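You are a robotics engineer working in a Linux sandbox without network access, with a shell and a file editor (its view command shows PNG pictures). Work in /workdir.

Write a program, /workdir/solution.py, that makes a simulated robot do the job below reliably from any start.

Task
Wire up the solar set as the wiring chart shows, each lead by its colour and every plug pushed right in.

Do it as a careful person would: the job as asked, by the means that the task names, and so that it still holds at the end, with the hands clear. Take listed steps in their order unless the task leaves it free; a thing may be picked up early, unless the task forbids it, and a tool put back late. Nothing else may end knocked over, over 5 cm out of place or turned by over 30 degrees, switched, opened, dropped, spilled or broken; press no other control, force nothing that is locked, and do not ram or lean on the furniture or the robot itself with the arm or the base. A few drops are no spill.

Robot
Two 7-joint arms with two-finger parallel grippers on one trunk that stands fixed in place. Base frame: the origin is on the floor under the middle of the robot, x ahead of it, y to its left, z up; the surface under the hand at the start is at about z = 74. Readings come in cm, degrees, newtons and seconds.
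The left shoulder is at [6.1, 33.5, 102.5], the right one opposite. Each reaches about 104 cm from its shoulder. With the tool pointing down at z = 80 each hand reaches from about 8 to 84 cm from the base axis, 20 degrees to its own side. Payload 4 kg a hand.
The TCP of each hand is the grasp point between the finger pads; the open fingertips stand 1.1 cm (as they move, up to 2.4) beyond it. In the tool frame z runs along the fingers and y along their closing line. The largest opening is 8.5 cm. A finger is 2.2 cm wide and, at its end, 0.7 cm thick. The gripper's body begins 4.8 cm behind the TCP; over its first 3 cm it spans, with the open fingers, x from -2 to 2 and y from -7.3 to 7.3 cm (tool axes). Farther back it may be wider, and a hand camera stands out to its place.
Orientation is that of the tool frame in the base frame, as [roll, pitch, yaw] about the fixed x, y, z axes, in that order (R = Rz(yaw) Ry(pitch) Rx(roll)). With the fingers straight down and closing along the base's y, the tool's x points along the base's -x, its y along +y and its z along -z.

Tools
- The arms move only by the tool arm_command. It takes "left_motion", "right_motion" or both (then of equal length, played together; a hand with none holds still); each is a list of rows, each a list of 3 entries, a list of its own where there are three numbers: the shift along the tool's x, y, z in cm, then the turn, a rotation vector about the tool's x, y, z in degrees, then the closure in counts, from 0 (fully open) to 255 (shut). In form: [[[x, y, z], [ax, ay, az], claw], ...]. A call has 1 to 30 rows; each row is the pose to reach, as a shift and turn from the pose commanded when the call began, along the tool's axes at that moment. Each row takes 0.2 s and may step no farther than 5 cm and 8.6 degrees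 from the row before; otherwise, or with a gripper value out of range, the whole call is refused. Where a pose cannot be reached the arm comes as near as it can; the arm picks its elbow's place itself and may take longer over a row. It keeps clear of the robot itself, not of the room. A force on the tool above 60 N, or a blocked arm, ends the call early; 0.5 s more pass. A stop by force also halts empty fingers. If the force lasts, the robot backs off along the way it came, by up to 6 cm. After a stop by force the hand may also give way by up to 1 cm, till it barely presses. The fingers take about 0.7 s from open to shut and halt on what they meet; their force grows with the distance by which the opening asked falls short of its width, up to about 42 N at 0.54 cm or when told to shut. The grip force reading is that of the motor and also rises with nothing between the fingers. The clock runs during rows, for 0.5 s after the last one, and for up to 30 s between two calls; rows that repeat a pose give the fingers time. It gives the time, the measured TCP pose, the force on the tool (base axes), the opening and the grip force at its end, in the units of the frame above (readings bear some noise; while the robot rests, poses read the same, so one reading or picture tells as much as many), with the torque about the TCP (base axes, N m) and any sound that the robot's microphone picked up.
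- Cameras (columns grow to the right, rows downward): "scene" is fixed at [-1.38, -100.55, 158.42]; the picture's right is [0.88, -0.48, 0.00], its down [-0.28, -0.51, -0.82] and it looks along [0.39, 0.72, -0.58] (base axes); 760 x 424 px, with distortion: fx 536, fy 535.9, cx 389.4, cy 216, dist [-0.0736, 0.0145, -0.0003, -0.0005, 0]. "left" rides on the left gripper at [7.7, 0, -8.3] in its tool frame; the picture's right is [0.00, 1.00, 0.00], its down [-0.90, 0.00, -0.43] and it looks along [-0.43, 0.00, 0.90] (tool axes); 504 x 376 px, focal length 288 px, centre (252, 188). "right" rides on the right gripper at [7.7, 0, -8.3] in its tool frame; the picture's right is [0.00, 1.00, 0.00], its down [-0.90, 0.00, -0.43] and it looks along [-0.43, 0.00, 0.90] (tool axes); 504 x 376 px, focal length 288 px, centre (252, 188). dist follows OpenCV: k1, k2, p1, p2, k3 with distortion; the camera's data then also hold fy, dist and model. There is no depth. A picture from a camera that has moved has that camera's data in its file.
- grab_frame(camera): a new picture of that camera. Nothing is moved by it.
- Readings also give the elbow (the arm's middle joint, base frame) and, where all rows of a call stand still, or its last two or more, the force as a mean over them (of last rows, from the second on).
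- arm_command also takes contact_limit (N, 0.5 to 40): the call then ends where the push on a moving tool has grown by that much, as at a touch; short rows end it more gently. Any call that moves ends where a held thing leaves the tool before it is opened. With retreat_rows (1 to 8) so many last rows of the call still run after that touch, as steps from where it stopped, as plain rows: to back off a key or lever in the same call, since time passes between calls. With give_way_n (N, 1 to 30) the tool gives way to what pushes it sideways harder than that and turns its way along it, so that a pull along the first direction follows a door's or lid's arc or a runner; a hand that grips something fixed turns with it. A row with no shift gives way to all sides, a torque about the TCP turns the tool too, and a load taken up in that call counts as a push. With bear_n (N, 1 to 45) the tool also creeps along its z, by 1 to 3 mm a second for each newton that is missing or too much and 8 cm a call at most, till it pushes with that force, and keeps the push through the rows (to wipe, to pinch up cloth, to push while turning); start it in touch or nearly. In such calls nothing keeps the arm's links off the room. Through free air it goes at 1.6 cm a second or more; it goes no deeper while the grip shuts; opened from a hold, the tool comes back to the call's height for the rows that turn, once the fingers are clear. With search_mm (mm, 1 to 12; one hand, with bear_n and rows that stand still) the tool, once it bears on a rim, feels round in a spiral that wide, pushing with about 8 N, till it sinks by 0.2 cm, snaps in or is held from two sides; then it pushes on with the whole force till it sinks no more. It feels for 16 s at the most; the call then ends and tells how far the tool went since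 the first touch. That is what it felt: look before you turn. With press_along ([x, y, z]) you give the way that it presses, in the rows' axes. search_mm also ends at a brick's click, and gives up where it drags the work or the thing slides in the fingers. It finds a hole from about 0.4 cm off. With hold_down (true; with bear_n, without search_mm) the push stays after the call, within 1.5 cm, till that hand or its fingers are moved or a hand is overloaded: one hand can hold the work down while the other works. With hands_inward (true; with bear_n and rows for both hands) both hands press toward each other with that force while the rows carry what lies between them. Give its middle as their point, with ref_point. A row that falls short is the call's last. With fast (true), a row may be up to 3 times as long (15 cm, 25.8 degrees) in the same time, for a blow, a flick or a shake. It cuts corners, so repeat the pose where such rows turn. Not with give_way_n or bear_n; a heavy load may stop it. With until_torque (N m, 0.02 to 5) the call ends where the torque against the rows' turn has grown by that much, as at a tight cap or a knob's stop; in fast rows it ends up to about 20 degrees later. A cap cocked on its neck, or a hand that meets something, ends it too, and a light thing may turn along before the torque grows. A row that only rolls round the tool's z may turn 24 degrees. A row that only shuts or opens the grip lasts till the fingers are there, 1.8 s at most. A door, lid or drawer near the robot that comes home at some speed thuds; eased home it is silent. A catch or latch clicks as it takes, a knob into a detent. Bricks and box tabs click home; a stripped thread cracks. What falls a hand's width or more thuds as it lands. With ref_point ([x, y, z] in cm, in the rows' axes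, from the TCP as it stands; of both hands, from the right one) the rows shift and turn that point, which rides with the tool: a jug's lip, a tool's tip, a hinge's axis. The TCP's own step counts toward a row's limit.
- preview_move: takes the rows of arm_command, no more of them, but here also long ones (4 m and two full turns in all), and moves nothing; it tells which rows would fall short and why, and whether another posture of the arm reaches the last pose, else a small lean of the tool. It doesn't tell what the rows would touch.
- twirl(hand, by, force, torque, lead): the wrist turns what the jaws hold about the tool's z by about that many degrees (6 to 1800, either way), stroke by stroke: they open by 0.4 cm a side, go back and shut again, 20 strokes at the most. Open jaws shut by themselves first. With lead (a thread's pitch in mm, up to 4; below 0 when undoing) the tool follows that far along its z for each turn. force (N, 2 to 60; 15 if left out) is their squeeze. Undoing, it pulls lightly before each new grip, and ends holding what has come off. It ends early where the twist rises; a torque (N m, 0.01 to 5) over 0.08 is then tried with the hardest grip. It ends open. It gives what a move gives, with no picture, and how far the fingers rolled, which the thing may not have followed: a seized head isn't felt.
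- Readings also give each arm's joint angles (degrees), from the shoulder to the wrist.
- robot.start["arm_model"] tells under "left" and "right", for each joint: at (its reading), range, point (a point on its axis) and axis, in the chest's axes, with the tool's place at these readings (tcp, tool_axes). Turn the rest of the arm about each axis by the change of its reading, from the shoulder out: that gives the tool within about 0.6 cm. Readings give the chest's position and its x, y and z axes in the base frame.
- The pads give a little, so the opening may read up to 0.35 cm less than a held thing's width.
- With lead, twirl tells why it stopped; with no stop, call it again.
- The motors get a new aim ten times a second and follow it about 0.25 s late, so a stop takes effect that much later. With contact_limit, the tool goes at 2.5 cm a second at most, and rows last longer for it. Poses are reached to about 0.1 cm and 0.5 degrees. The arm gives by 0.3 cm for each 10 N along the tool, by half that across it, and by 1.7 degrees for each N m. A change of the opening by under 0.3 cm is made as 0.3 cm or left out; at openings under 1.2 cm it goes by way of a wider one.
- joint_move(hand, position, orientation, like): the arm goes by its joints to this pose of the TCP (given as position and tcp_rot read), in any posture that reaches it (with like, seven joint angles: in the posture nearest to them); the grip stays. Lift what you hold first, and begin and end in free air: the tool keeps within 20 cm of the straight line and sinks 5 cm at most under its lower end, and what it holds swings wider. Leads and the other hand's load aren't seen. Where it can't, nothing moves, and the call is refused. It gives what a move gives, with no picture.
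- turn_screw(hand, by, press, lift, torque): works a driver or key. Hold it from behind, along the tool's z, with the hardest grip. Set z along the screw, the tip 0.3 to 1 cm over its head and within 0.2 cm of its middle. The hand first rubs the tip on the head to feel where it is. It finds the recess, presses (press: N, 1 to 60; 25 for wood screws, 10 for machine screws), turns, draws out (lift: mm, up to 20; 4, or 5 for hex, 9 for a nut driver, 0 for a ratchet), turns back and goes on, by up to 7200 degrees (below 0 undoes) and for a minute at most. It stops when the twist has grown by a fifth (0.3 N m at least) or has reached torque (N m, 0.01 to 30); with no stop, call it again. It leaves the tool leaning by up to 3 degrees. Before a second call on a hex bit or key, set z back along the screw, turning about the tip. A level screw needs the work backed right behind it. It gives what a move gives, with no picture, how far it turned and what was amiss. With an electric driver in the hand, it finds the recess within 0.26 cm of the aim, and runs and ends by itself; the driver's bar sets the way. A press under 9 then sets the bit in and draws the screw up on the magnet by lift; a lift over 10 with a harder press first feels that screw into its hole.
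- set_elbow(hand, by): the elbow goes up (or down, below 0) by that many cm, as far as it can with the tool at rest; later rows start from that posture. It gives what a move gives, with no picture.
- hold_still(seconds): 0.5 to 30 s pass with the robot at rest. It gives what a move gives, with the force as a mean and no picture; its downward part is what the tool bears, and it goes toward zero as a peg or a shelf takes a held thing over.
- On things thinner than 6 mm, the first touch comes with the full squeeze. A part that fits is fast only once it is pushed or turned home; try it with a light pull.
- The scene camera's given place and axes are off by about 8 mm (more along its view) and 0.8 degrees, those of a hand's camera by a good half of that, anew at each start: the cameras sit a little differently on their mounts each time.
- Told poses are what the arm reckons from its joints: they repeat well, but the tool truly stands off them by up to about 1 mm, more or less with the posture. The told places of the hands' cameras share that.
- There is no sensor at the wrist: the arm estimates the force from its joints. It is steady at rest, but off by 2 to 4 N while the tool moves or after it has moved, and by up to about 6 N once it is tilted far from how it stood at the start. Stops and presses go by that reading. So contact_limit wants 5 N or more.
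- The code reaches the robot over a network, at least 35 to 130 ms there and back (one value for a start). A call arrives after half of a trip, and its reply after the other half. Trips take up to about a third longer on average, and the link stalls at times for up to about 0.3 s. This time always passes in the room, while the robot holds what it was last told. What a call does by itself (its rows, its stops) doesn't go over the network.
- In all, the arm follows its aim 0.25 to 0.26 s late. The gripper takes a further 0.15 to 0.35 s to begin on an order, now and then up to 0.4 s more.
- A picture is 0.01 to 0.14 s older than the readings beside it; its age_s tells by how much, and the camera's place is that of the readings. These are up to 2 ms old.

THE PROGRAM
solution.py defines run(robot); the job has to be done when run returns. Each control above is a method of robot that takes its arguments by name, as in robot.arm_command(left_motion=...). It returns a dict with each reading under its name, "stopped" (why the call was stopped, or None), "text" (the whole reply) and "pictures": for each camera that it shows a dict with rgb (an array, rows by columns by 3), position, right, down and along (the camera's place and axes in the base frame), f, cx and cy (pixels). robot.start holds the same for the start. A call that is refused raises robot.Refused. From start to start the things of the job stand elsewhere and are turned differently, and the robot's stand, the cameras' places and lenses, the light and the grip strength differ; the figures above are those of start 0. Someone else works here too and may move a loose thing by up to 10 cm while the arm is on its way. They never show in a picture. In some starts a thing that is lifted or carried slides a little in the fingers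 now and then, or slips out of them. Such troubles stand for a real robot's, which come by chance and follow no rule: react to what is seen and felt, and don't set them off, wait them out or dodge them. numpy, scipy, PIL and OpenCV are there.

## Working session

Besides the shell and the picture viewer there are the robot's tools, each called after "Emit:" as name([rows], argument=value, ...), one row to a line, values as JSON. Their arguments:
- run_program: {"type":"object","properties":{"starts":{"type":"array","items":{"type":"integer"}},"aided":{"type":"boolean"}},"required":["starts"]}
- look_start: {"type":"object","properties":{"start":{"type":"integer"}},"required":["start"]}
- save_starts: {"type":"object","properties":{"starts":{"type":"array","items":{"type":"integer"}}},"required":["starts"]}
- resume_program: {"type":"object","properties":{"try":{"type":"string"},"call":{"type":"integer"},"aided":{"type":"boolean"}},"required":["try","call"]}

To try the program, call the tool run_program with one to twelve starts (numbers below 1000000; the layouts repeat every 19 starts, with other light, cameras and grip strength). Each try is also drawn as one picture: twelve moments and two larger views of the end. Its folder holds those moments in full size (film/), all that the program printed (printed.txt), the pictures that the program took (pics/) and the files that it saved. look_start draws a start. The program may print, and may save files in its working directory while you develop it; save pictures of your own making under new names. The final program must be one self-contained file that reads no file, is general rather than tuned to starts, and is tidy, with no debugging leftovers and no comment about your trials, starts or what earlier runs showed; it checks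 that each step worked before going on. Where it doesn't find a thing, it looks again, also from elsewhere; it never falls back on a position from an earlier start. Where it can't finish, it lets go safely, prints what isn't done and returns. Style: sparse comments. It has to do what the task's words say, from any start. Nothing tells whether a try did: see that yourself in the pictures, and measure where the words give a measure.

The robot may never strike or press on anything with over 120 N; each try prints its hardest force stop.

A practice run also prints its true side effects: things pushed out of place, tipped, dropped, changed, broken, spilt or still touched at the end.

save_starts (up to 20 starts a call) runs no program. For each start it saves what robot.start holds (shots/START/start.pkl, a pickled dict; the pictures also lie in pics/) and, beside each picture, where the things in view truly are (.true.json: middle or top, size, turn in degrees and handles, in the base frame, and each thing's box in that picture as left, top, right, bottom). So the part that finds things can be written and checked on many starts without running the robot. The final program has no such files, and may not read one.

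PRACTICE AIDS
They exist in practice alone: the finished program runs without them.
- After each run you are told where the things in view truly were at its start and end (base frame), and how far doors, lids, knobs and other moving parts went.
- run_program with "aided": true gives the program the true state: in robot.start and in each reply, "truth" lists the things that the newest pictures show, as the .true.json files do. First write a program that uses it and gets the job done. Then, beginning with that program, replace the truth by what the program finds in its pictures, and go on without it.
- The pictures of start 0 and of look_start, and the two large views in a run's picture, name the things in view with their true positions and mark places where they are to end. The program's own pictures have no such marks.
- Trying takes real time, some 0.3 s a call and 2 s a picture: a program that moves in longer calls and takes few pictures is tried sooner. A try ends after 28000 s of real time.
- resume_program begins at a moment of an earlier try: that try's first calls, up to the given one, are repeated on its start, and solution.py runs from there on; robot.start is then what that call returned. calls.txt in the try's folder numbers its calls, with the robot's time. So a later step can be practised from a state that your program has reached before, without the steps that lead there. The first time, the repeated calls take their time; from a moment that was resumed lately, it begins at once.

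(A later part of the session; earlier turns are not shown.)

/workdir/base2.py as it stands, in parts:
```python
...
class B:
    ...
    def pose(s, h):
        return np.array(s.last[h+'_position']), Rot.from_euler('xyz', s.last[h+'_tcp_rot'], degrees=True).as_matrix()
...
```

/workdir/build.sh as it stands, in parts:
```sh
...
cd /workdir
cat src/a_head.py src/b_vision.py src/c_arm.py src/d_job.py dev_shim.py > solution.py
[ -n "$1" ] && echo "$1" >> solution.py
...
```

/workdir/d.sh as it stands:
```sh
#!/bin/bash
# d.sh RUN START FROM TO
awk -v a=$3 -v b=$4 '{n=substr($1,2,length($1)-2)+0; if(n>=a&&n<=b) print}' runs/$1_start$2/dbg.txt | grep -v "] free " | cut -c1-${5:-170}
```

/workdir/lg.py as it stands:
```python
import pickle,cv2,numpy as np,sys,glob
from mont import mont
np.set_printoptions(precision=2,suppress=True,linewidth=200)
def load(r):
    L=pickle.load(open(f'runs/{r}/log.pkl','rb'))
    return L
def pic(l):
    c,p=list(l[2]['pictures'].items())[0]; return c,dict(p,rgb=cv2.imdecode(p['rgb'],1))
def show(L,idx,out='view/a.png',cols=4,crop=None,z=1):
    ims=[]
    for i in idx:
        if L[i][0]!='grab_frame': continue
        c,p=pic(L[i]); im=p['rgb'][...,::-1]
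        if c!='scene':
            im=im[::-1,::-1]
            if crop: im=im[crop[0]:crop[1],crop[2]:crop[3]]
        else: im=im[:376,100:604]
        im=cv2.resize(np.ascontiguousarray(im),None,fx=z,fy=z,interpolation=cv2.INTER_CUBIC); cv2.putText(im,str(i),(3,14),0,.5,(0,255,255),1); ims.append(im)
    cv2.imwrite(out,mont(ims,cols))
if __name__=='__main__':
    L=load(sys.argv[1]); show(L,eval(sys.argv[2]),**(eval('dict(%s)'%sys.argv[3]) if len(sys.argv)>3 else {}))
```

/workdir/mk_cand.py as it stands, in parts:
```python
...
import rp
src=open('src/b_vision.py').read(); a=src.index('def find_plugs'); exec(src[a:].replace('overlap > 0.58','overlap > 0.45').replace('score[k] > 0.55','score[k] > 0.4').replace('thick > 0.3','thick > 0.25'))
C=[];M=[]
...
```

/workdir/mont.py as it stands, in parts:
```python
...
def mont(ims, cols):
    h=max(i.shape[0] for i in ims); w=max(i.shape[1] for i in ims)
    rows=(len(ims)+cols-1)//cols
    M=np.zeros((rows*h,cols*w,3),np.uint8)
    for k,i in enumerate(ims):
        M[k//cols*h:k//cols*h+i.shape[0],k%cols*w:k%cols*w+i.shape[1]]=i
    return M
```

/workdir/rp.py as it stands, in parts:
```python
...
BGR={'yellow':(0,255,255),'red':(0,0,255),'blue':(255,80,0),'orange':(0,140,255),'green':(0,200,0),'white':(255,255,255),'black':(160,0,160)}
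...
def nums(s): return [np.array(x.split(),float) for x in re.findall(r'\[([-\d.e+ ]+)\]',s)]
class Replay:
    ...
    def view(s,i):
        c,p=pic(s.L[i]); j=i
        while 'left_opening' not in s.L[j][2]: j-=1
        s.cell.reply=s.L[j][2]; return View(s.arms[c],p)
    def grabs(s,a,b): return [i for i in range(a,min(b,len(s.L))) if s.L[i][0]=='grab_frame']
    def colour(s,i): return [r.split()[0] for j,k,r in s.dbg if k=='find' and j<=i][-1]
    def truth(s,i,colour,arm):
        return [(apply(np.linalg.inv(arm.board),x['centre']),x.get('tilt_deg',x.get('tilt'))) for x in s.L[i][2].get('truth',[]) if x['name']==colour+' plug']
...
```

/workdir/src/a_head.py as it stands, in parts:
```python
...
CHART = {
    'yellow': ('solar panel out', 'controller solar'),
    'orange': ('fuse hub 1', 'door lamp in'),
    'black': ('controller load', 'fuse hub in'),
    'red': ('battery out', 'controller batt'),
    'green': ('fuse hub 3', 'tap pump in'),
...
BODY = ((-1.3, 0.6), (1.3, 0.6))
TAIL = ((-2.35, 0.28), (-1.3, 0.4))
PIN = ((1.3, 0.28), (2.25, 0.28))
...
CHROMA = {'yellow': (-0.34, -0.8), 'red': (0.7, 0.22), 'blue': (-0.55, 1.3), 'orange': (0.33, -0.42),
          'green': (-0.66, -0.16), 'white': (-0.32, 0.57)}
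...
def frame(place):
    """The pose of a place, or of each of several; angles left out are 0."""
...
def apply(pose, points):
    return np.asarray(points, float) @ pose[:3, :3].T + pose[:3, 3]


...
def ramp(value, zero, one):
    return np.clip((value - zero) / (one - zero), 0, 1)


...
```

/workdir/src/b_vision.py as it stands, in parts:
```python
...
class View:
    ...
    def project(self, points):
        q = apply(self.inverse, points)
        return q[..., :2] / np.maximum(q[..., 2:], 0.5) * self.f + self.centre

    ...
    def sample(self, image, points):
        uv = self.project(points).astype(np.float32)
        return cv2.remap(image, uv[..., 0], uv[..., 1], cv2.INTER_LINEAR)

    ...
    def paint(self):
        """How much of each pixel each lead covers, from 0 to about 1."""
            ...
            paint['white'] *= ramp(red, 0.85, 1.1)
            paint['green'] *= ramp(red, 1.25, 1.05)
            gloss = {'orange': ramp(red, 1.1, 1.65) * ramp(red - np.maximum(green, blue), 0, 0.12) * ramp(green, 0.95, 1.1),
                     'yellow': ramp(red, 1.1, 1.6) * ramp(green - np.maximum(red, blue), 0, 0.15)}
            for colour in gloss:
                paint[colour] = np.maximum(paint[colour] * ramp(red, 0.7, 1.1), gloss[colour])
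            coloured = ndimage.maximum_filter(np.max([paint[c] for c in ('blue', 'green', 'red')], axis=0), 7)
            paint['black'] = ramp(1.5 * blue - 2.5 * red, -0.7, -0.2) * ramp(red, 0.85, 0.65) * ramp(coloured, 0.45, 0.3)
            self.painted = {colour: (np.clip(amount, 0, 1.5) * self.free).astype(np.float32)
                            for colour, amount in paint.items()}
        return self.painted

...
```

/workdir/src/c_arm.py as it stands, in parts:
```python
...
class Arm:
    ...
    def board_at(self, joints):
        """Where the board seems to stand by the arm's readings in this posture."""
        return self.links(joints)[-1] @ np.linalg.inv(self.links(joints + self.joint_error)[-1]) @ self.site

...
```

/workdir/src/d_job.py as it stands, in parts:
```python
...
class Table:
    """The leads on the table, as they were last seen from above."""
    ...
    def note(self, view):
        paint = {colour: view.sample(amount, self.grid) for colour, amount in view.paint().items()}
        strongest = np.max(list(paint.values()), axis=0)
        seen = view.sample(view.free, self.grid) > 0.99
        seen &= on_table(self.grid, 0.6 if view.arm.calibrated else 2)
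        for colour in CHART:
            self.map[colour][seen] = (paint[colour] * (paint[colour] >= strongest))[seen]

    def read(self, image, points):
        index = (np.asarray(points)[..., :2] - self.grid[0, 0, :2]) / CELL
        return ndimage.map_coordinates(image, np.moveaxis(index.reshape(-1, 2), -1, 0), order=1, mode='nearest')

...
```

```bash
cd /workdir && export OMP_NUM_THREADS=1 OPENBLAS_NUM_THREADS=1 && f(){ ./d.sh 012 $1 $2 $3 | grep push | head -${4:-7} | cut -d' ' -f2- ; echo; }; f 10 521 531 6; f 8 50 64 5; f 3 633 643 5; f 2 498 512 6; f 11 260 285 13; f 7 35 50; f 7 440 455; cat t_hand.py | head -20
```

```text
push 7 [-0.47 0.03 0.14 0.04 0.2 0.1 ] [-7. 0.8 0.41] False 1.19
push 13 [-0.33 0.02 0.13 -0.08 -0.21 -0. ] [-14.2 -0.21 0.52] False 1.19
push 19 [-0.23 0.02 0.11 0.28 -0.5 0.29] [-22.8 -0.71 0.52] False 1.19
push 25 [-0.21 0.03 0.1 0.14 -0.41 0.1 ] [-30.2 -1.41 1.63] False 1.16
push 31 [-0.2 0.02 0.1 0.32 -0.51 -0. ] [-30.6 -0.11 -0.37] False 1.19
push 37 [-0.19 0.02 0.1 0.24 -0.71 0.1 ] [-31.6 1.89 -1.77] False 1.19

push 7 [-0.44 0.01 0.11 0.15 0.02 -0.11] [-4.8 1.6 1.4] False 1.15
push 13 [-0.22 -0.04 0.09 -0.05 -0.08 -0.11] [-13.4 1.01 0.31] False 1.15
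push 19 [-0.1 -0. 0.08 -0.21 -0.08 0.09] [-24.9 1.71 0.02] False 1.15
push 25 [-0.1 -0. 0.1 -0.01 -0.58 0.09] [-27.1 1.42 0.52] False 1.15
push 31 [-0.09 0. 0.09 -0.09 -0.48 0.19] [-27.2 0.72 -0.78] False 1.15

push 7 [-0.38 0.06 0.09 0.18 0.22 0.08] [-4.95 -1.14 -1.9 ] False 1.2
push 13 [-0.17 0.03 0.06 -0.12 0.02 0.08] [-12.16 -1.29 -2.8 ] False 1.2
push 19 [-0.13 0.03 0.07 -0.04 -0.38 -0.02] [-23.47 -2.01 -0.91] False 1.2
push 25 [-0.1 0.03 0.09 0.2 -0.18 0.17] [-26.66 -1.23 -2.11] False 1.2
push 31 [-0.09 0.02 0.09 0.26 -0.68 -0.02] [-28. -1.02 -1.71] False 1.15

push 7 [-0.38 0.02 0.1 0.04 0.2 0.2 ] [-3.5 0.59 0.11] False 1.15
push 13 [-0.25 0. 0.04 0.01 -0.3 0.1 ] [-15. -0.73 -0.87] False 1.15
push 19 [-0.21 0.01 -0.06 0.11 -0.6 0.11] [-23.7 -2.14 -1.35] False 1.15
push 25 [-0.07 0. -0.23 0.19 -0.6 0.01] [-25.81 -0.24 -4.64] False 1.15
push 31 [ 0.02 0.03 -0.29 0.39 -0.7 0.01] [-32.31 -1.05 -5.53] False 1.15
push 37 [ 0.03 0.02 -0.28 0.58 -1. -0.09] [-34.72 0.14 -6.52] False 1.15

push 7 [-0.29 -0.08 0.16 0.18 0.39 0.01] [-2.2 0.3 1.6] False 1.2
push 13 [ 0.07 -0.13 0.07 0.08 0.19 0.01] [-8.6 0.29 -0.4 ] False 1.2
push 19 [ 0.16 -0.14 0.07 -0.14 -0.41 -0.09] [-23.4 0.57 1.4 ] False 1.16
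push 25 [ 0.55 -0.09 0.11 -0.08 -0.11 0.21] [-23.3 1.37 -0.4 ] False 1.16
push 7 [-0.15 -0.06 0.21 0.02 0.49 0.21] [ 2.2 1.8 -0.7] False 1.16
push 13 [ 0.55 -0.11 0.37 0.1 0.59 0.11] [-3.7 2.29 1. ] False 1.16
push 7 [-0.19 -0.07 0.22 0.1 0.59 0.11] [1.3 1.3 1.1] False 1.16
push 13 [ 0.53 -0.12 0.39 0.08 0.89 0.01] [-1.7 1.3 -0.2] False 1.16
push 19 [ 0.53 -0.11 0.4 0.02 -0.11 0.21] [-25.3 2.76 6.6 ] False 1.16
push 25 [ 0.53 -0.11 0.4 0.02 -0.11 0.21] [-27.5 1.66 5. ] False 1.16
push 31 [ 0.54 -0.11 0.41 -0.08 -0.31 0.21] [-27.2 0.46 3.2 ] False 1.16
push 37 [ 0.54 -0.11 0.39 -0.08 -0.51 0.21] [-27.7 -0.34 1.7 ] False 1.16
push 43 [ 0.53 -0.11 0.4 -0.16 -0.61 0.3 ] [-27.9 -2.54 0.3 ] False 1.16

push 7 [-0.53 -0.02 0.01 0.25 -0.06 0.04] [-7.6 -0.61 -0.1 ] False 1.21
push 13 [-0.4 -0.02 0.02 0.25 -0.16 0.04] [-14.7 -0.41 -0.19] False 1.21
push 19 [ 0.08 -0. 0.04 0.13 0.14 -0.06] [-17.9 0.98 -1.29] True 1.21

push 7 [-0.45 -0.04 0.09 0.06 0.09 0.04] [-4.3 -1.8 -0.91] False 1.15
push 13 [-0.24 -0.06 0.07 0.22 -0.21 -0.16] [-9.69 -1.91 -2.12] False 1.15
push 19 [ 0.14 -0.05 0.03 0.31 -0.01 -0.16] [-14.09 -2.11 -2.03] True 1.15

from rp import *
def insertions(R):
    """(colour, grab at standoff, at -6, at -1.7, after release, hold, snapped)"""
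    out=[]
    for n,(i,k,r) in enumerate(R.dbg):
        if k=='gripped': hold=nums(r)[0]; g0=i
        if k=='carried' and n+1<len(R.dbg) and R.dbg[n+1][1]=='push':
            G=R.grabs(i,i+40)[:4]; m=n+1
            while m+1<len(R.dbg) and R.dbg[m+1][1]=='push': m+=1
            out.append((R.colour(i),g0+1,*G,hold,'True' in R.dbg[m][2]))
    return out
if __name__=='__main__':
    ims=[]
    for r,sel in (('009_start0',[4,5]),('010_start0',[0,4]),('010_start6',[0]),('010_start5',[5])):
        R=Replay(r); I=insertions(R); print(r,[x[0] for x in I])
        for s in sel:
            if s>=len(I): continue
            for g in I[s][1:6]:
                v=R.view(g); im=np.ascontiguousarray(v.rgb[::-1,::-1,::-1][40:260,152:352]); im=cv2.resize(im,None,fx=1.4,fy=1.4); cv2.putText(im,f'{r[-1]}:{g}',(3,14),0,.5,(0,255,255),1); ims.append(im)
    cv2.imwrite('view/a.png',mont(ims[:20],5))
```

```bash
cd /workdir && export OMP_NUM_THREADS=1 OPENBLAS_NUM_THREADS=1 && cat > t_hand.py <<'EOF'
from rp import *
ims=[]
for a in sys.argv[2:]:
    k,i=a.split(':'); R=Replay(sys.argv[1]+'_start'+k); D=R.dbg; i=int(i)
    gr=[x for x in D if x[1]=='gripped' and x[0]>=i][0]; P=[x for x in D if x[1]=='push' and x[0]>=i][0]
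    g=R.grabs(0,P[0])[-1]; v=R.view(g); hold=nums(gr[2])[0]*[1,0,1,0,1,0]
    plug=v.hand@np.linalg.inv(frame(hold)); c=v.project(plug[:3,3]).astype(int); z=3
    im=cv2.resize(v.rgb[c[1]-55:c[1]+65,c[0]-32:c[0]+32,::-1],None,fx=z,fy=z,interpolation=cv2.INTER_CUBIC)
    t=np.radians(np.arange(0,360,15))
    for part in (BODY,TAIL,PIN):
        pts=np.concatenate([np.c_[np.full(24,x),r*np.cos(t),r*np.sin(t)] for x,r in part]); q=(v.project(apply(plug,pts))-c+[32,55]+.5)*z-.5
        cv2.polylines(im,[cv2.convexHull((q*16).astype(np.int32))],True,(255,255,0),1,cv2.LINE_AA,4)
    im=np.ascontiguousarray(im[::-1,::-1]); cv2.putText(im,a,(3,14),0,.5,(0,255,255),1); ims.append(im)
cv2.imwrite('view/a.png',mont(ims,9))
EOF
python3 t_hand.py 012 10:521 10:556 8:50 3:633 2:498 11:260 5:248 5:370 9:453 10:262 10:91 7:35 7:82 7:157 7:254 7:281 7:338 7:393
```

```text
(no output)
```

View /workdir/view/a.png

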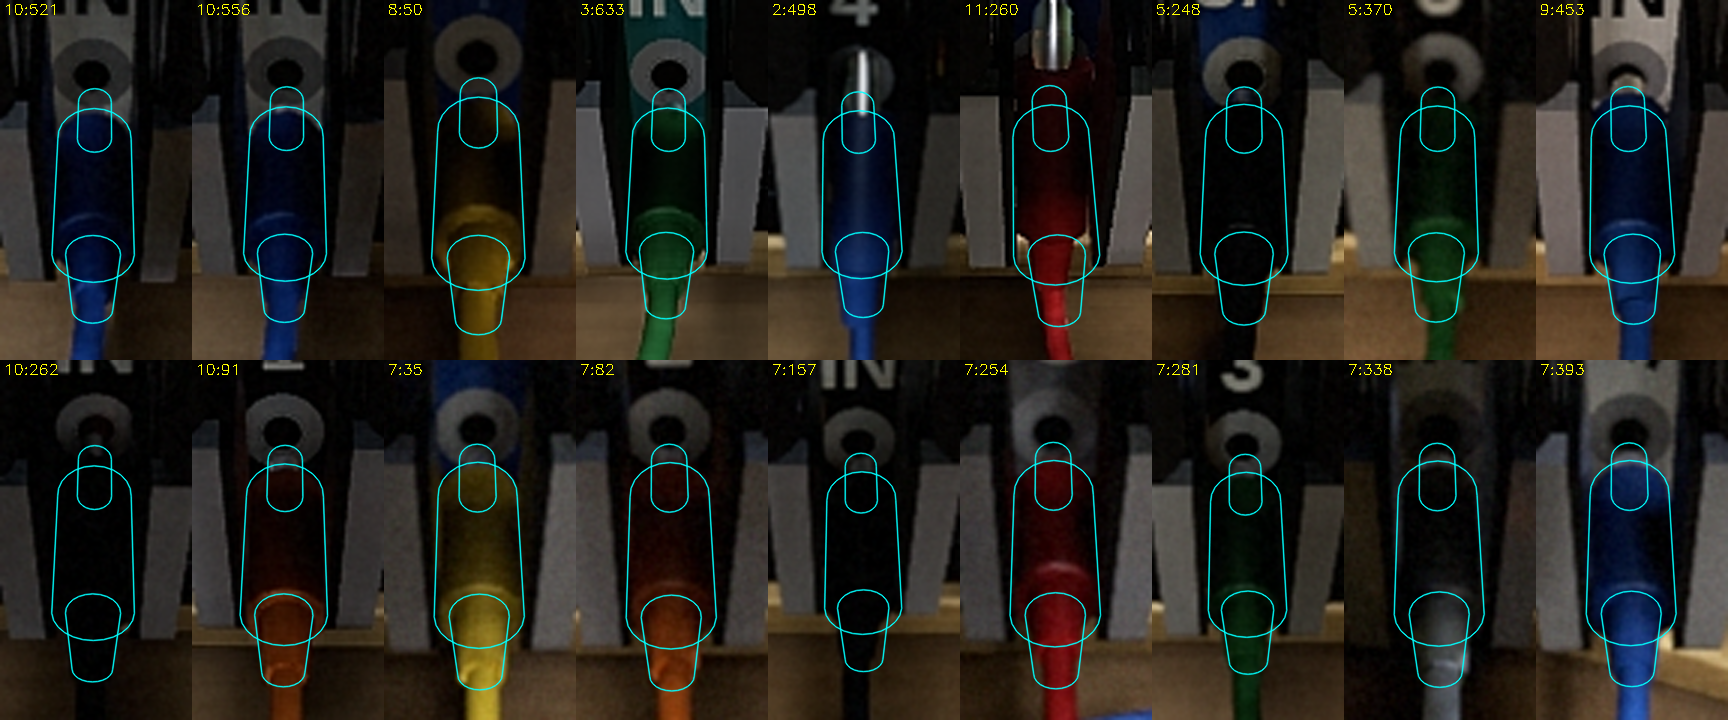

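```bash
cd /workdir && export OMP_NUM_THREADS=1 OPENBLAS_NUM_THREADS=1 && cat > t_stat.py <<'EOF'
from rp import *
H=[];Z=[];PP=[]
for k in range(12):
    R=Replay(f'{sys.argv[1]}_start{k}'); D=R.dbg
    for n,(i,kk,t) in enumerate(D):
        if kk=='plan': side=t.split()[1]
        if kk=='top':
            v=R.view(i); a=R.arms[side]; a.board=a.board_at(v.joints); p=nums(t)[0]; T=sorted(R.truth(i,R.colour(i),a),key=lambda c:c[0][2])
            if T and T[0][0][2]<20: H.append(np.r_[D[n-1][1]=='top',T[0][0][:2]-p[:2],T[0][0][2]])
        if kk=='push' and 'True' in t:
            P=[x for x in D[:n+1] if x[1]=='push' and x[2].startswith('7 ')][-1]
            if D[D.index(P)-1][1]!='push': Z.append(np.r_[nums(P[2])[0][:3],nums(t)[0][:3],float(t.split()[0])])
        if kk=='hover':
            col=R.colour(i); f=nums(D[n-1][2])[0]; g=R.grabs(0,i+1)[-1]; v=R.view(g); a=R.arms[side]; a.board=a.board_at(v.joints)
            T=sorted(R.truth(g,col,a),key=lambda c:np.linalg.norm(c[0]-f[:3]))
            if T and np.linalg.norm(T[0][0]-f[:3])<1.5: PP.append((col,f[4],T[0][1]))
H=np.array(H); Z=np.array(Z)
for s in (0,1): print('hang',s,(H[:,0]==s).sum(),np.percentile(H[H[:,0]==s,1:],[5,25,50,75,95],axis=0).T.round(1).tolist())
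print('push',len(Z),np.percentile(Z,[5,25,50,75,95],axis=0).T.round(2).tolist())
for col in CHART:
    f=np.array([p for c,p,t in PP if c==col and abs(t-90)<=1])
    if len(f): print(col,len(f),np.percentile(f,[0,10,50,90,100]).round(1),'tilted:',[(round(p),t) for c,p,t in PP if c==col and abs(t-90)>1])
EOF
python3 t_stat.py 012
cat > t_thin.py <<'EOF'
from rp import *
ims=[]
for a in sys.argv[1:]:
    r,i=a.split(':'); r=r if '_' in r else RUN+'_start'+r; RUN=r.split('_')[0]; R=Replay(r); v=R.view(R.grabs(0,int(i)+1)[-1])
    T=Table(); v.arm.calibrated=True; T.note(v); G=T.grid; y=v.pose[1,3]; m=np.abs(G[0,:,1]-np.clip(y,-70,-4))<25
    S=np.array([T.map[c] for c in CHART]); k=S.argmax(0); w=S.max(0); lab=(np.array([BGR[c] for c in CHART])[k]*np.where(w>.5,1,(w>.35)*.5)[...,None]).astype(np.uint8)
    for x in (v.sample(v.rgb,G)[...,::-1],lab):
        x=np.ascontiguousarray(x[:,m][::-1,::-1][15:215,:330]); cv2.putText(x,a[-7:],(3,14),0,.5,(0,255,255),1); ims.append(x)
cv2.imwrite('view/a.png',mont(ims,6))
EOF
python3 - <<'EOF'
s=open('src/b_vision.py').read()
s=s.replace("""            self.painted = {colour:""","""            grey = np.max([red, green, blue], axis=0).astype(np.float32)
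            kernel = np.ones((int(1.1 * self.f / self.pose[2, 3]) | 1,) * 2)
            lines = ramp(cv2.morphologyEx(grey, cv2.MORPH_BLACKHAT, kernel), 0.1, 0.35) * ramp(grey, 0.95, 0.8)
            coloured = ndimage.maximum_filter(np.max([paint[c] for c in CHROMA], axis=0), len(kernel))
            self.dark_lines = (lines * ramp(coloured, 0.5, 0.3)).astype(np.float32)
            self.painted = {colour:""")
open('src/b_vision.py','w').write(s)
s=open('src/d_job.py').read()
s=s.replace("""        strongest = np.max(list(paint.values()), axis=0)
""","""        paint['black'] = np.maximum(paint['black'], view.sample(view.dark_lines, self.grid))
        strongest = np.max(list(paint.values()), axis=0)
""")
open('src/d_job.py','w').write(s)
EOF
python3 t_thin.py 012_start5:153 5:199 4:347 6:231 0:253 3:319 9:182 4:351 2:181 8:234 11:142 7:157
```

```text
hang 0 62 [[-8.6, -6.6, -4.7, -3.4, 1.2], [-4.4, -1.5, -0.1, 1.3, 4.3], [5.2, 5.5, 5.7, 6.1, 6.9]]
hang 1 62 [[-8.8, -6.2, -4.0, -1.8, 1.2], [-4.8, -1.8, 0.4, 3.5, 6.4], [5.1, 5.4, 5.7, 6.0, 7.4]]
push 153 [[-0.66, -0.61, -0.57, -0.51, -0.45], [-0.06, -0.02, 0.0, 0.03, 0.06], [-0.03, 0.01, 0.04, 0.07, 0.12], [-0.03, 0.05, 0.1, 0.17, 0.25], [-0.06, -0.02, 0.0, 0.02, 0.05], [-0.03, 0.0, 0.03, 0.06, 0.15], [19.0, 19.0, 19.0, 19.0, 25.0]]
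yellow 24 [-1.8 -0.9  1.1  2.8  4.8] tilted: [(6, 94), (5, 95), (4, 96), (-6, 84), (-3, 86)]
orange 3 [-0.8 -0.1  2.7  3.2  3.3] tilted: []
black 19 [-5.  -1.4  1.6  8.4 10.5] tilted: [(-3, 86), (-11, 77), (-11, 81), (-2, 88), (-8, 75), (-2, 87), (-6, 80), (-16, 73), (7, 98)]
red 23 [-4.8 -2.3  0.9  3.3  5.9] tilted: [(-8, 80), (-9, 78), (-2, 85)]
white 21 [-1.2  1.   2.8  5.3  7.8] tilted: [(1, 88), (-23, 66)]
blue 30 [-0.3  1.   2.   3.7  4.1] tilted: [(-2, 87), (-25, 63), (-4, 87), (-4, 83), (-9, 80), (-7, 80), (-25, 66), (1, 92), (8, 95), (-4, 86), (0, 88), (-6, 82), (-4, 84), (-3, 84), (-1, 87)]
```

View /workdir/view/a.png

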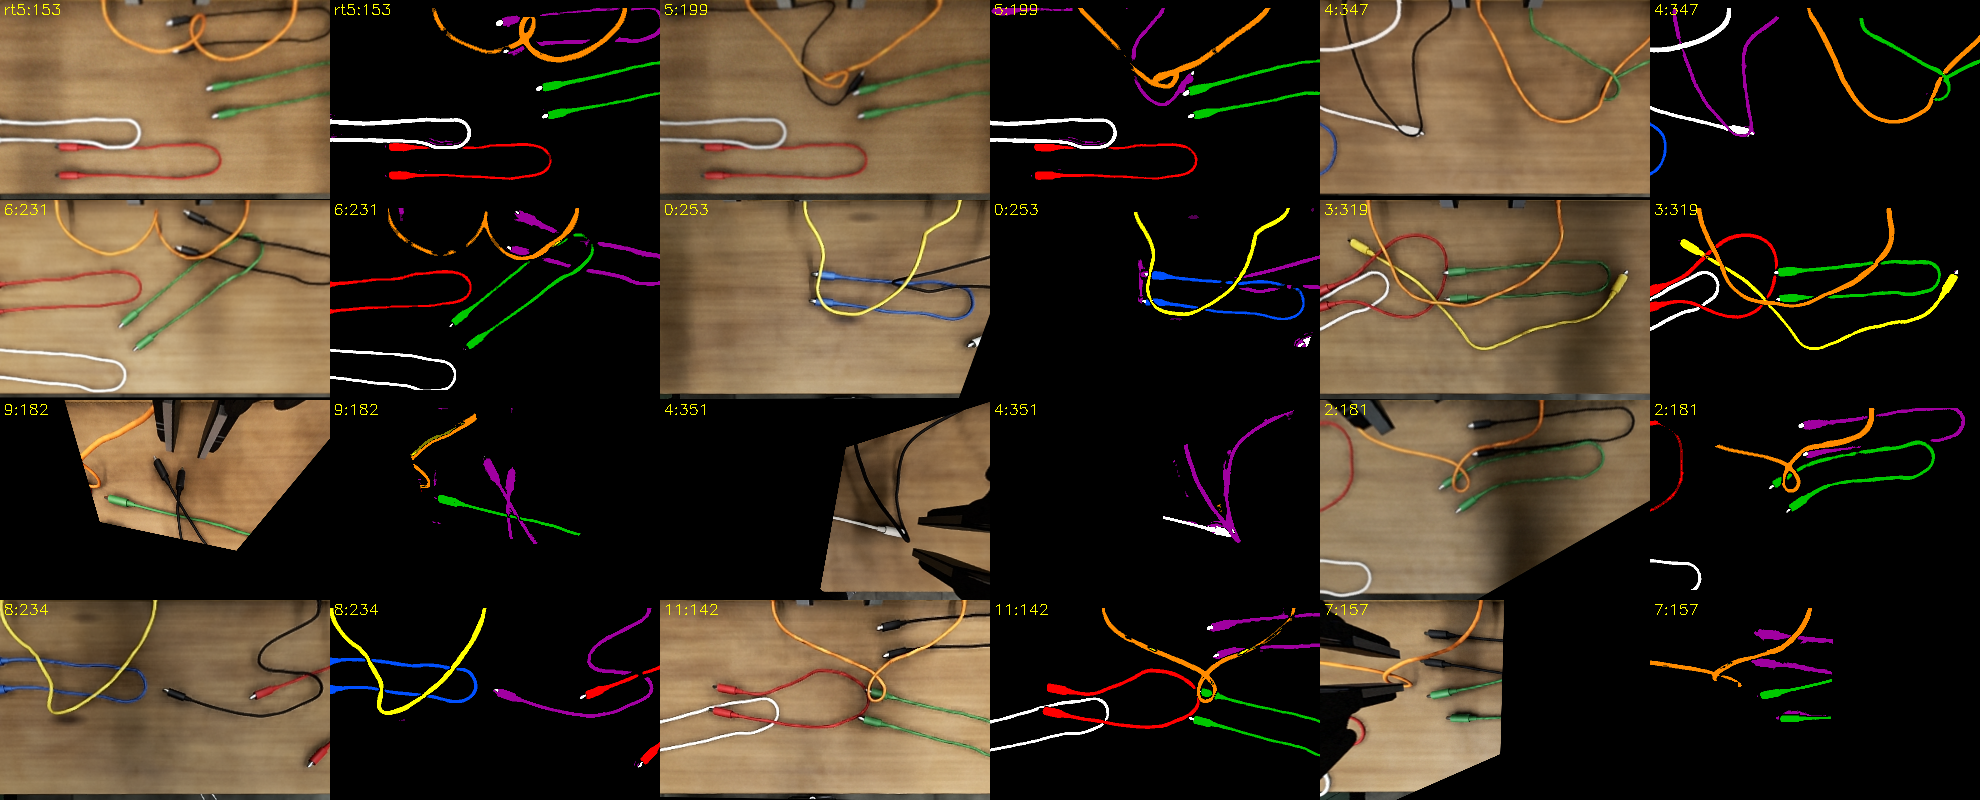

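```bash
cd /workdir && wc -l src/*.py dev_shim.py && cat src/a_head.py && cat src/c_arm.py
```

```text
  106 src/a_head.py
  289 src/b_vision.py
  275 src/c_arm.py
  462 src/d_job.py
   38 dev_shim.py
 1170 total
"""Wires up the solar set as its chart shows.

Lengths are in cm, angles in degrees. The work is planned in the board's frame: its origin is on
the table under the leftmost socket, x points into the boxes, y to the left and z up.
A place is (x, y, z, yaw, pitch, roll); the hand's place is that of its shut fingertips, with x
pointing away from its camera and z up the fingers.
"""
import collections
import itertools

import cv2
import numpy as np
from scipy import ndimage, optimize, spatial
from scipy.sparse import csgraph
from scipy.spatial.transform import Rotation

# The leads that lie nearest to the boxes come first, before wired ones hang over them.
CHART = {
    'yellow': ('solar panel out', 'controller solar'),
    'orange': ('fuse hub 1', 'door lamp in'),
    'black': ('controller load', 'fuse hub in'),
    'red': ('battery out', 'controller batt'),
    'green': ('fuse hub 3', 'tap pump in'),
    'white': ('fuse hub 2', 'bed lamp in'),
    'blue': ('fuse hub 4', 'fan in'),
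}
SOCKETS = {name: np.array([0.0, -along, 5.0]) for name, along in {
    'solar panel out': 0.0, 'battery out': 11.5, 'controller solar': 20.2, 'controller batt': 24.0,
    'controller load': 27.8, 'bed lamp in': 35.0, 'fuse hub in': 41.8, 'fuse hub 1': 45.3,
    'fuse hub 2': 48.8, 'fuse hub 3': 52.3, 'fuse hub 4': 55.8, 'fan in': 62.5,
    'door lamp in': 70.5, 'tap pump in': 78.5}.items()}
ROW = np.array(list(SOCKETS.values()))
TABLE_HEIGHT = 74.0
TABLE = (-29.5, -1.0, -100.0, 26.0)     # its free part: x from, x to, y from, y to

# The parts of a plug, as (x, radius) at both ends, from the middle of its body.
BODY = ((-1.3, 0.6), (1.3, 0.6))
TAIL = ((-2.35, 0.28), (-1.3, 0.4))
PIN = ((1.3, 0.28), (2.25, 0.28))

# Chroma (red less green, blue less green) of the leads, in units of the table's own colour.
CHROMA = {'yellow': (-0.34, -0.8), 'red': (0.7, 0.22), 'blue': (-0.55, 1.3), 'orange': (0.33, -0.42),
          'green': (-0.66, -0.16), 'white': (-0.32, 0.57)}

TCP = np.array([[-1, 0, 0, 0], [0, 1, 0, 0], [0, 0, -1, 2.38], [0, 0, 0, 1]])
STIFFNESS = np.array([1100, 1100, 1100, 1100, 275, 275, 275])      # of the joints, in N m per radian
UPPER_ARM, FOREARM, HAND = 42.1, 31.4, 33.3
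GAP, SHUT = 2.1, 0.0


class Trouble(Exception):
    pass


def frame(place):
    """The pose of a place, or of each of several; angles left out are 0."""
    place = np.asarray(place, float)
    place = np.concatenate([place, np.zeros(place.shape[:-1] + (6 - place.shape[-1],))], axis=-1)
    pose = np.tile(np.eye(4), place.shape[:-1] + (1, 1))
    pose[..., :3, :3] = Rotation.from_euler('ZXY', place[..., [3, 5, 4]] * [1, 1, -1], degrees=True).as_matrix()
    pose[..., :3, 3] = place[..., :3]
    return pose


def place_of(pose, near_yaw=0.0):
    yaw, roll, dip = Rotation.from_matrix(pose[:3, :3]).as_euler('ZXY', degrees=True)
    return np.r_[pose[:3, 3], near_yaw + wrap(yaw - near_yaw), -dip, roll]


def first(option):
    return option[0]


def wrap(angle):
    return (angle + 180) % 360 - 180


def apply(pose, points):
    return np.asarray(points, float) @ pose[:3, :3].T + pose[:3, 3]


def shifted(place, x=0.0, y=0.0, z=0.0, yaw=0.0):
    return np.asarray(place, float) + [x, y, z, yaw, 0, 0]


def heading(yaw):
    return np.array([np.cos(np.radians(yaw)), np.sin(np.radians(yaw))])


def bearing(vector):
    return np.degrees(np.arctan2(vector[1], vector[0]))


def excess(value, limit):
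    return np.maximum(value - limit, 0)


def ramp(value, zero, one):
    return np.clip((value - zero) / (one - zero), 0, 1)


def on_table(points, margin=0.0):
    x, y = points[..., 0], points[..., 1]
    return (x > TABLE[0] + margin) & (x < TABLE[1] - margin) & (y > TABLE[2] + margin) & (y < TABLE[3] - margin)


# ---------------------------------------------------------------- the arms

def hull_points():
    """Points on the hand's surface, in its own frame, with the fingers nearly shut."""
    chains = [[(1.1, 1.8, 0), (1.1, 2.3, 0.6), (1.3, 2.5, 3.6), (1.5, 4.5, 4.3), (2, 6.9, 9.3), (2, 6.9, 10)],
              [(2.8, 2.8, 12.5), (2.8, 2.8, 34)], [(3.9, 0, 12.5), (3.9, 0, 34)], [(0, 4.2, 10.5), (0, 4.2, 34)]]
    points = [np.linspace(a, b, 5) * (x, y, 1) for chain in chains for a, b in zip(chain, chain[1:])
              for x in (1, -1) for y in (1, -1)]
    fittings = [(5.4, 1.5, 10.9), (5.4, 1.5, 14.4), (-9.1, 1.5, 10.7), (-10.2, 1.5, 12.9), (-6.6, 1.5, 11.7),
                (-9.2, 4.7, 16.3), (-9.2, 4.7, 19)]
    return np.concatenate(points + [np.array(fittings) * (1, y, 1) for y in (1, -1)])


HULL = hull_points()


def is_clear(place, seated=(), margin=0.4):
    """Whether the hand keeps off the board, what stands on it and the plugs in the given sockets."""
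    x, y, z = apply(frame(place), HULL).T
    x = x + margin
    top = np.select([x > 13, x > 7, x > 2.2, x > 0, x > -0.7], [99, 22, 19.5, 11, 1.1], -9)
    if ((z < top + margin) & (((y < 9.5) & (y > -87)) | (x > 13))).any():
        return False
    return not any(((x > -4.2) & (np.abs(y - SOCKETS[name][1]) < 0.9) & (np.abs(z - 5) < 1.3)).any() for name in seated)


def between(path, step, turn):
    """Places along a path, without its first one, at most a step or a turn apart."""
    places = []
    for a, b in zip(path, path[1:]):
        count = max(np.linalg.norm(b[:3] - a[:3]) / step, np.linalg.norm(b[3:] - a[3:]) / turn, 1)
        places += list(np.linspace(a, b, int(np.ceil(count)) + 1)[1:])
    return places


class Arm:
    """One arm with its camera, and its own reckoning of where the board stands."""

    def __init__(self, cell, side):
        self.cell, self.robot, self.side = cell, cell.robot, side
        self.sign = 1 if side == 'left' else -1
        self.model = self.robot.start['arm_model'][side]
        self.chest = frame(self.robot.start['chest position'])
        self.shoulder = apply(self.chest, self.model['point'][1])
        self.rest = frame([30, 42 * self.sign, 108, 45 * self.sign])
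        self.site = self.board = frame([0, 0, TABLE_HEIGHT])
        self.camera_error, self.joint_error, self.mount = np.zeros(7), np.zeros(7), np.eye(4)
        self.mount = np.linalg.inv(self.measured()) @ View(self, self.robot.start['pictures'][side]).told
        self.calibrated, self.wood = False, None
        self.claw = self.opening
        self.resume()

    def reading(self, name):
        return np.array(self.cell.reply[f'{self.side}_{name}'], float)

    @property
    def opening(self):
        return float(self.reading('opening'))

    @property
    def joints(self):
        return self.reading('joint angles')

    def links(self, joints):
        """How each link stands at these joint angles, against how it stood at the start."""
        turns = np.tile(np.eye(4), (7, 1, 1))
        angles = (joints - self.model['at'])[:, None]
        turns[:, :3, :3] = Rotation.from_rotvec(angles * self.model['axis'], degrees=True).as_matrix()
        turns[:, :3, 3] = [point - apply(turn, point) for turn, point in zip(turns, self.model['point'])]
        return list(itertools.accumulate(turns, np.matmul, initial=self.chest))[1:]

    def board_at(self, joints):
        """Where the board seems to stand by the arm's readings in this posture."""
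        return self.links(joints)[-1] @ np.linalg.inv(self.links(joints + self.joint_error)[-1]) @ self.site

    def measured(self):
        """The hand's pose in the base frame."""
        pose = frame(self.reading('position'))
        pose[:3, :3] = Rotation.from_euler('xyz', self.reading('tcp_rot'), degrees=True).as_matrix()
        return pose @ np.linalg.inv(TCP)

    def in_board(self, pose):
        """The place of a pose in the base frame; its yaw counts the wrist's whole turns."""
        return place_of(np.linalg.inv(self.board) @ pose, self.yaw - place_of(self.board)[3])

    @property
    def place(self):
        return self.in_board(self.aim)

    @property
    def actual(self):
        return self.in_board(self.measured())

    def force(self):
        return self.board[:3, :3].T @ self.reading('contact_force')

    def rows(self, places):
        claw = int(np.clip(round((8.55 - self.claw) * 29.8), 0, 255)) if self.claw else 255
        rows, before = [], np.zeros(3)
        for step in np.linalg.inv(self.aim @ TCP) @ self.board @ frame(places) @ TCP:
            turn = Rotation.from_matrix(step[:3, :3]).as_rotvec(degrees=True)
            other_way = turn * (1 - 360 / max(np.linalg.norm(turn), 1e-9))
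            before = min(turn, other_way, key=lambda t: np.linalg.norm(t - before))
            rows.append([step[:3, 3].tolist(), before.tolist(), claw])
        return {f'{self.side}_motion': rows}

    def send(self, places, **options):
        """One call; False if it was stopped."""
        self.cell.reply = self.robot.arm_command(**self.rows(places), **options)
        self.aim = self.board @ frame(places[-1])
        self.yaw = places[-1][3] + place_of(self.board)[3]
        self.board = self.board_at(self.joints)
        if self.cell.reply['stopped']:
            self.resume()
        return not self.cell.reply['stopped']

    def resume(self):
        """Takes the measured pose as the one commanded."""
        self.aim, self.board = self.measured(), self.board_at(self.joints)
        wrist = apply(self.aim, [0, 0, HAND]) - self.shoulder
        self.yaw = place_of(self.aim, bearing(wrist) + self.sign * (180 - self.joints[6]))[3]

    def move(self, *path, step=4.0, ease=3, rest=1, **options):
        """Goes through the places, gaining and losing speed over some rows; False if the hand didn't get there."""
        places = [self.place] * (ease - 1) + between([self.place, *path], step, 8.0) + [path[-1]] * (ease - 1 + rest)
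        places = np.lib.stride_tricks.sliding_window_view(places, ease, axis=0).mean(axis=-1)
        longest = 30 if np.ptp(places[:, 3]) < 160 else 21
        if not all(self.send(part, **options) for part in np.array_split(places, -(-len(places) // longest))):
            return False
        miss = self.actual - self.place
        if np.linalg.norm(miss[:3]) > 0.8 or np.abs(miss[3:]).max() > 3:
            self.resume()
            return False
        return True

    def settle(self, *path):
        """Like move, but to within a fraction of a millimetre."""
        arrived = self.move(*path, step=2.0, rest=2)
        miss = self.actual - path[-1]
        if arrived and (np.abs(miss[:3]).max() > 0.07 or np.abs(miss[3:]).max() > 0.6):
            self.resume()
            arrived = self.move(path[-1])
        return arrived

    def grip(self, opening):
        self.claw = opening
        self.send([self.place])
        return self.opening

    def look(self):
        return View(self, self.robot.grab_frame(camera=self.side)['pictures'][self.side])

    def strain(self, places):
        """How hard each place is on the arm, with its elbow swung the best way: 0 is easy, inf out of reach."""
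        poses = self.board @ frame(places)
        wrist = poses[:, :3, 3] + HAND * poses[:, :3, 2] - self.shoulder
        stretch = np.linalg.norm(wrist, axis=1)
        out = wrist / stretch[:, None]
        side = np.cross([0, 0, 1], out) / np.hypot(out[:, :1], out[:, 1:2])
        cosine = np.clip((FOREARM ** 2 + stretch ** 2 - UPPER_ARM ** 2) / (2 * FOREARM * stretch), -1, 1)[:, None]
        swing = np.arange(-40, 51, 10)[:, None]
        up, aside = heading(self.sign * swing[..., None])
        forearm = cosine * out - np.sqrt(1 - cosine ** 2) * (up * np.cross(out, side) + aside * side)
        x, y, z = np.einsum('kni,nij->jkn', forearm, poses[:, :3, :3])
        bend = np.degrees(np.arccos(np.clip(-z, -1, 1)))
        yaw = np.asarray(places)[:, 3] + place_of(self.board)[3] - bearing(out.T)
        twist = np.abs(180 - self.sign * (yaw - wrap(bearing((x, y)) + yaw)))
        cost = 3 * excess(bend, 103) + 2 * excess(twist, 155) + 0.5 * excess(-swing, 0) + 0.5 * excess(swing, 30)
        cost = np.where((bend < 114) & (twist < 172), cost, np.inf).min(axis=0)
        cost += 1.5 * excess(25, np.where((twist < 150) & (swing > 10), bend, 90).min(axis=0))
        return np.where((stretch > 27) & (stretch < 72.5), cost + 8 * excess(stretch, 68) + 5 * excess(34, stretch), np.inf)

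    def effort(self, path):
        return self.strain(between(path, 8, 25)).max() + 0.1 * np.abs(np.diff([place[3] for place in path])).sum()

    def turns(self, options):
        """Those of the (cost, place, ...) options that the arm can take, in each turn of its wrist, easiest first."""
        options = [(cost, shifted(place, yaw=turn), *more) for cost, place, *more in options for turn in (-360, 0, 360)]
        strains = self.strain([option[1] for option in options]) if options else []
        return sorted([(cost + strain, *more) for (cost, *more), strain in zip(options, strains) if strain < np.inf], key=first)

    def lead(self, place):
        """How far the command must be ahead of a place for each newton of push towards the boxes."""
        links = np.linalg.inv(self.board) @ self.links(self.joints)
        axes = np.array([link[:3, :3] @ axis for link, axis in zip(links, self.model['axis'])])
        levers = np.cross(axes, [place[:3] - apply(link, point) for link, point in zip(links, self.model['point'])])
        bends = levers[:, 0] / 100 / STIFFNESS
        x, y, z = np.degrees(bends @ axes)
        return np.r_[bends @ levers, z, -y, x]

    def can_follow(self, path):
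        """Whether the arm, from where it stands, keeps to the whole path."""
        try:
            return 'fall short' not in self.robot.preview_move(**self.rows(between([self.place, *path], 30, 40)))['text']
        except self.robot.Refused:
            return False

    def aimed(self, target, distance, yaw, tilt):
        """The hand's place from which its camera sees a point just under the fingertips."""
        turned = frame([0, 0, 0, yaw, tilt])
        camera = target - apply(turned, distance * np.array([0.235, 0, -0.972]))
        return np.r_[camera - apply(turned, self.mount[:3, 3]), yaw, tilt, 0]

    def route(self, goal):
        """A path for the empty hand: up, across while turning, and down."""
        start, paths = self.place, []
        near = np.linalg.norm(start[:2] - goal[:2]) < 10 and abs(start[3] - goal[3]) < 30
        for level, share in itertools.product((6 if near else 10, 14, 18, 23, 28), (1, 0)):
            over = [np.r_[p[:2], max(p[2], level), p[3:]] for p in (start, goal)]
            if not share:
                x = min(start[0], goal[0], -14)
                over[1:1] = [np.r_[x, start[1], level, start[3:]], np.r_[x, goal[1], level, goal[3:]]]
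            if all(is_clear(p, margin=1.5) for p in between(over, 3, 10)[:-1]):
                path = [p for p, before in zip(over + [goal], [start] + over) if np.abs(p - before).max() > 0.01]
                paths.append((self.effort([start, *path]) + level + 8 * (1 - share), path))
        return min(paths, key=first)[1] if paths else None

    def reach(self, place):
        """Takes the empty hand to a place."""
        if np.abs(self.joints[[0, 2, 4]]).max() > 145 or self.joints[5] < -35:
            self.unwind()
        if np.abs(place - self.place).max() < 0.05:
            return True
        path = self.route(place)
        return bool(path) and self.can_follow(path) and self.move(*path, rest=2)

    def go(self, options):
        """Takes the empty hand to the easiest of the (cost, place) options."""
        ranked = [(cost + 0.1 * abs(place[3] - self.place[3]), place) for cost, place in self.turns(options)]
        return any(self.reach(place) for _, place in sorted(ranked, key=first)[:6])

    def park(self):
        return self.go([(0, place_of(np.linalg.inv(self.board) @ self.rest))]) or self.unwind()

    def unwind(self):
        """Brings the joints back to a roomy posture, well clear of the boxes."""
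        x, y, z = self.place[:3]
        self.move(np.r_[x, y, max(z, 15), self.place[3:]], np.r_[min(x, -20), y, max(z, 25), self.place[3:]])
        goal = self.rest @ TCP
        try:
            self.cell.reply = self.robot.joint_move(
                hand=self.side, position=goal[:3, 3].tolist(), like=[-20 * self.sign, 0, 0, 90, 0, 90, 150],
                orientation=Rotation.from_matrix(goal[:3, :3]).as_euler('xyz', degrees=True).tolist())
        except self.robot.Refused:
            return False
        self.resume()
        dbg('unwound', self.side, self.joints)
        return True

    def calibrate(self):
        """Looks at the sockets from several sides to learn the board's place and the errors of camera and joints."""
        shoulder = apply(np.linalg.inv(self.board), self.shoulder)
        middle = np.clip(shoulder[1] - 12 * self.sign, -58, -20)
        views = []
        for side, distance, yaw, tilt in ((0, 30, 0, 20), (-14, 26, 0, 35), (-10, 27, -38, 40), (0, 25, 0, 50),
                                          (14, 26, 0, 35), (10, 27, 38, 40), (-8, 30, 35, 25), (8, 30, -20, 25),
                                          (0, 30, 20, 35), (-20, 30, -20, 35), (20, 30, 20, 35), (-20, 26, 10, 25),
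                                          (20, 26, -10, 25), (0, 24, -25, 22), (0, 24, 25, 22)):
            place = self.aimed(np.array([0, middle + side * self.sign, 5]), distance, yaw * self.sign, tilt)
            if min(self.turns([(0, place)]), key=first, default=[np.inf])[0] < 25 and self.go([(0, place)]):
                views.append(self.look())
                if len(views) >= 7 and self.learn(views):
                    return True
        return len(views) >= 4 and self.learn(views)

    def learn(self, views):
        for reach in (1.3, 0.8, 0.4):
            misses = adjust(self, views, reach)
        self.board = self.board_at(self.joints)
        pixels = np.concatenate([[], *misses])
        self.calibrated = len(misses) >= 4 and len(pixels) >= 40 and np.percentile(pixels, 85) < 0.45
        dbg('calibrated', self.side, len(views), len(misses), len(pixels), np.percentile(pixels, [50, 85, 100]), place_of(self.site)[:4], self.camera_error, self.joint_error)
        return self.calibrated
```

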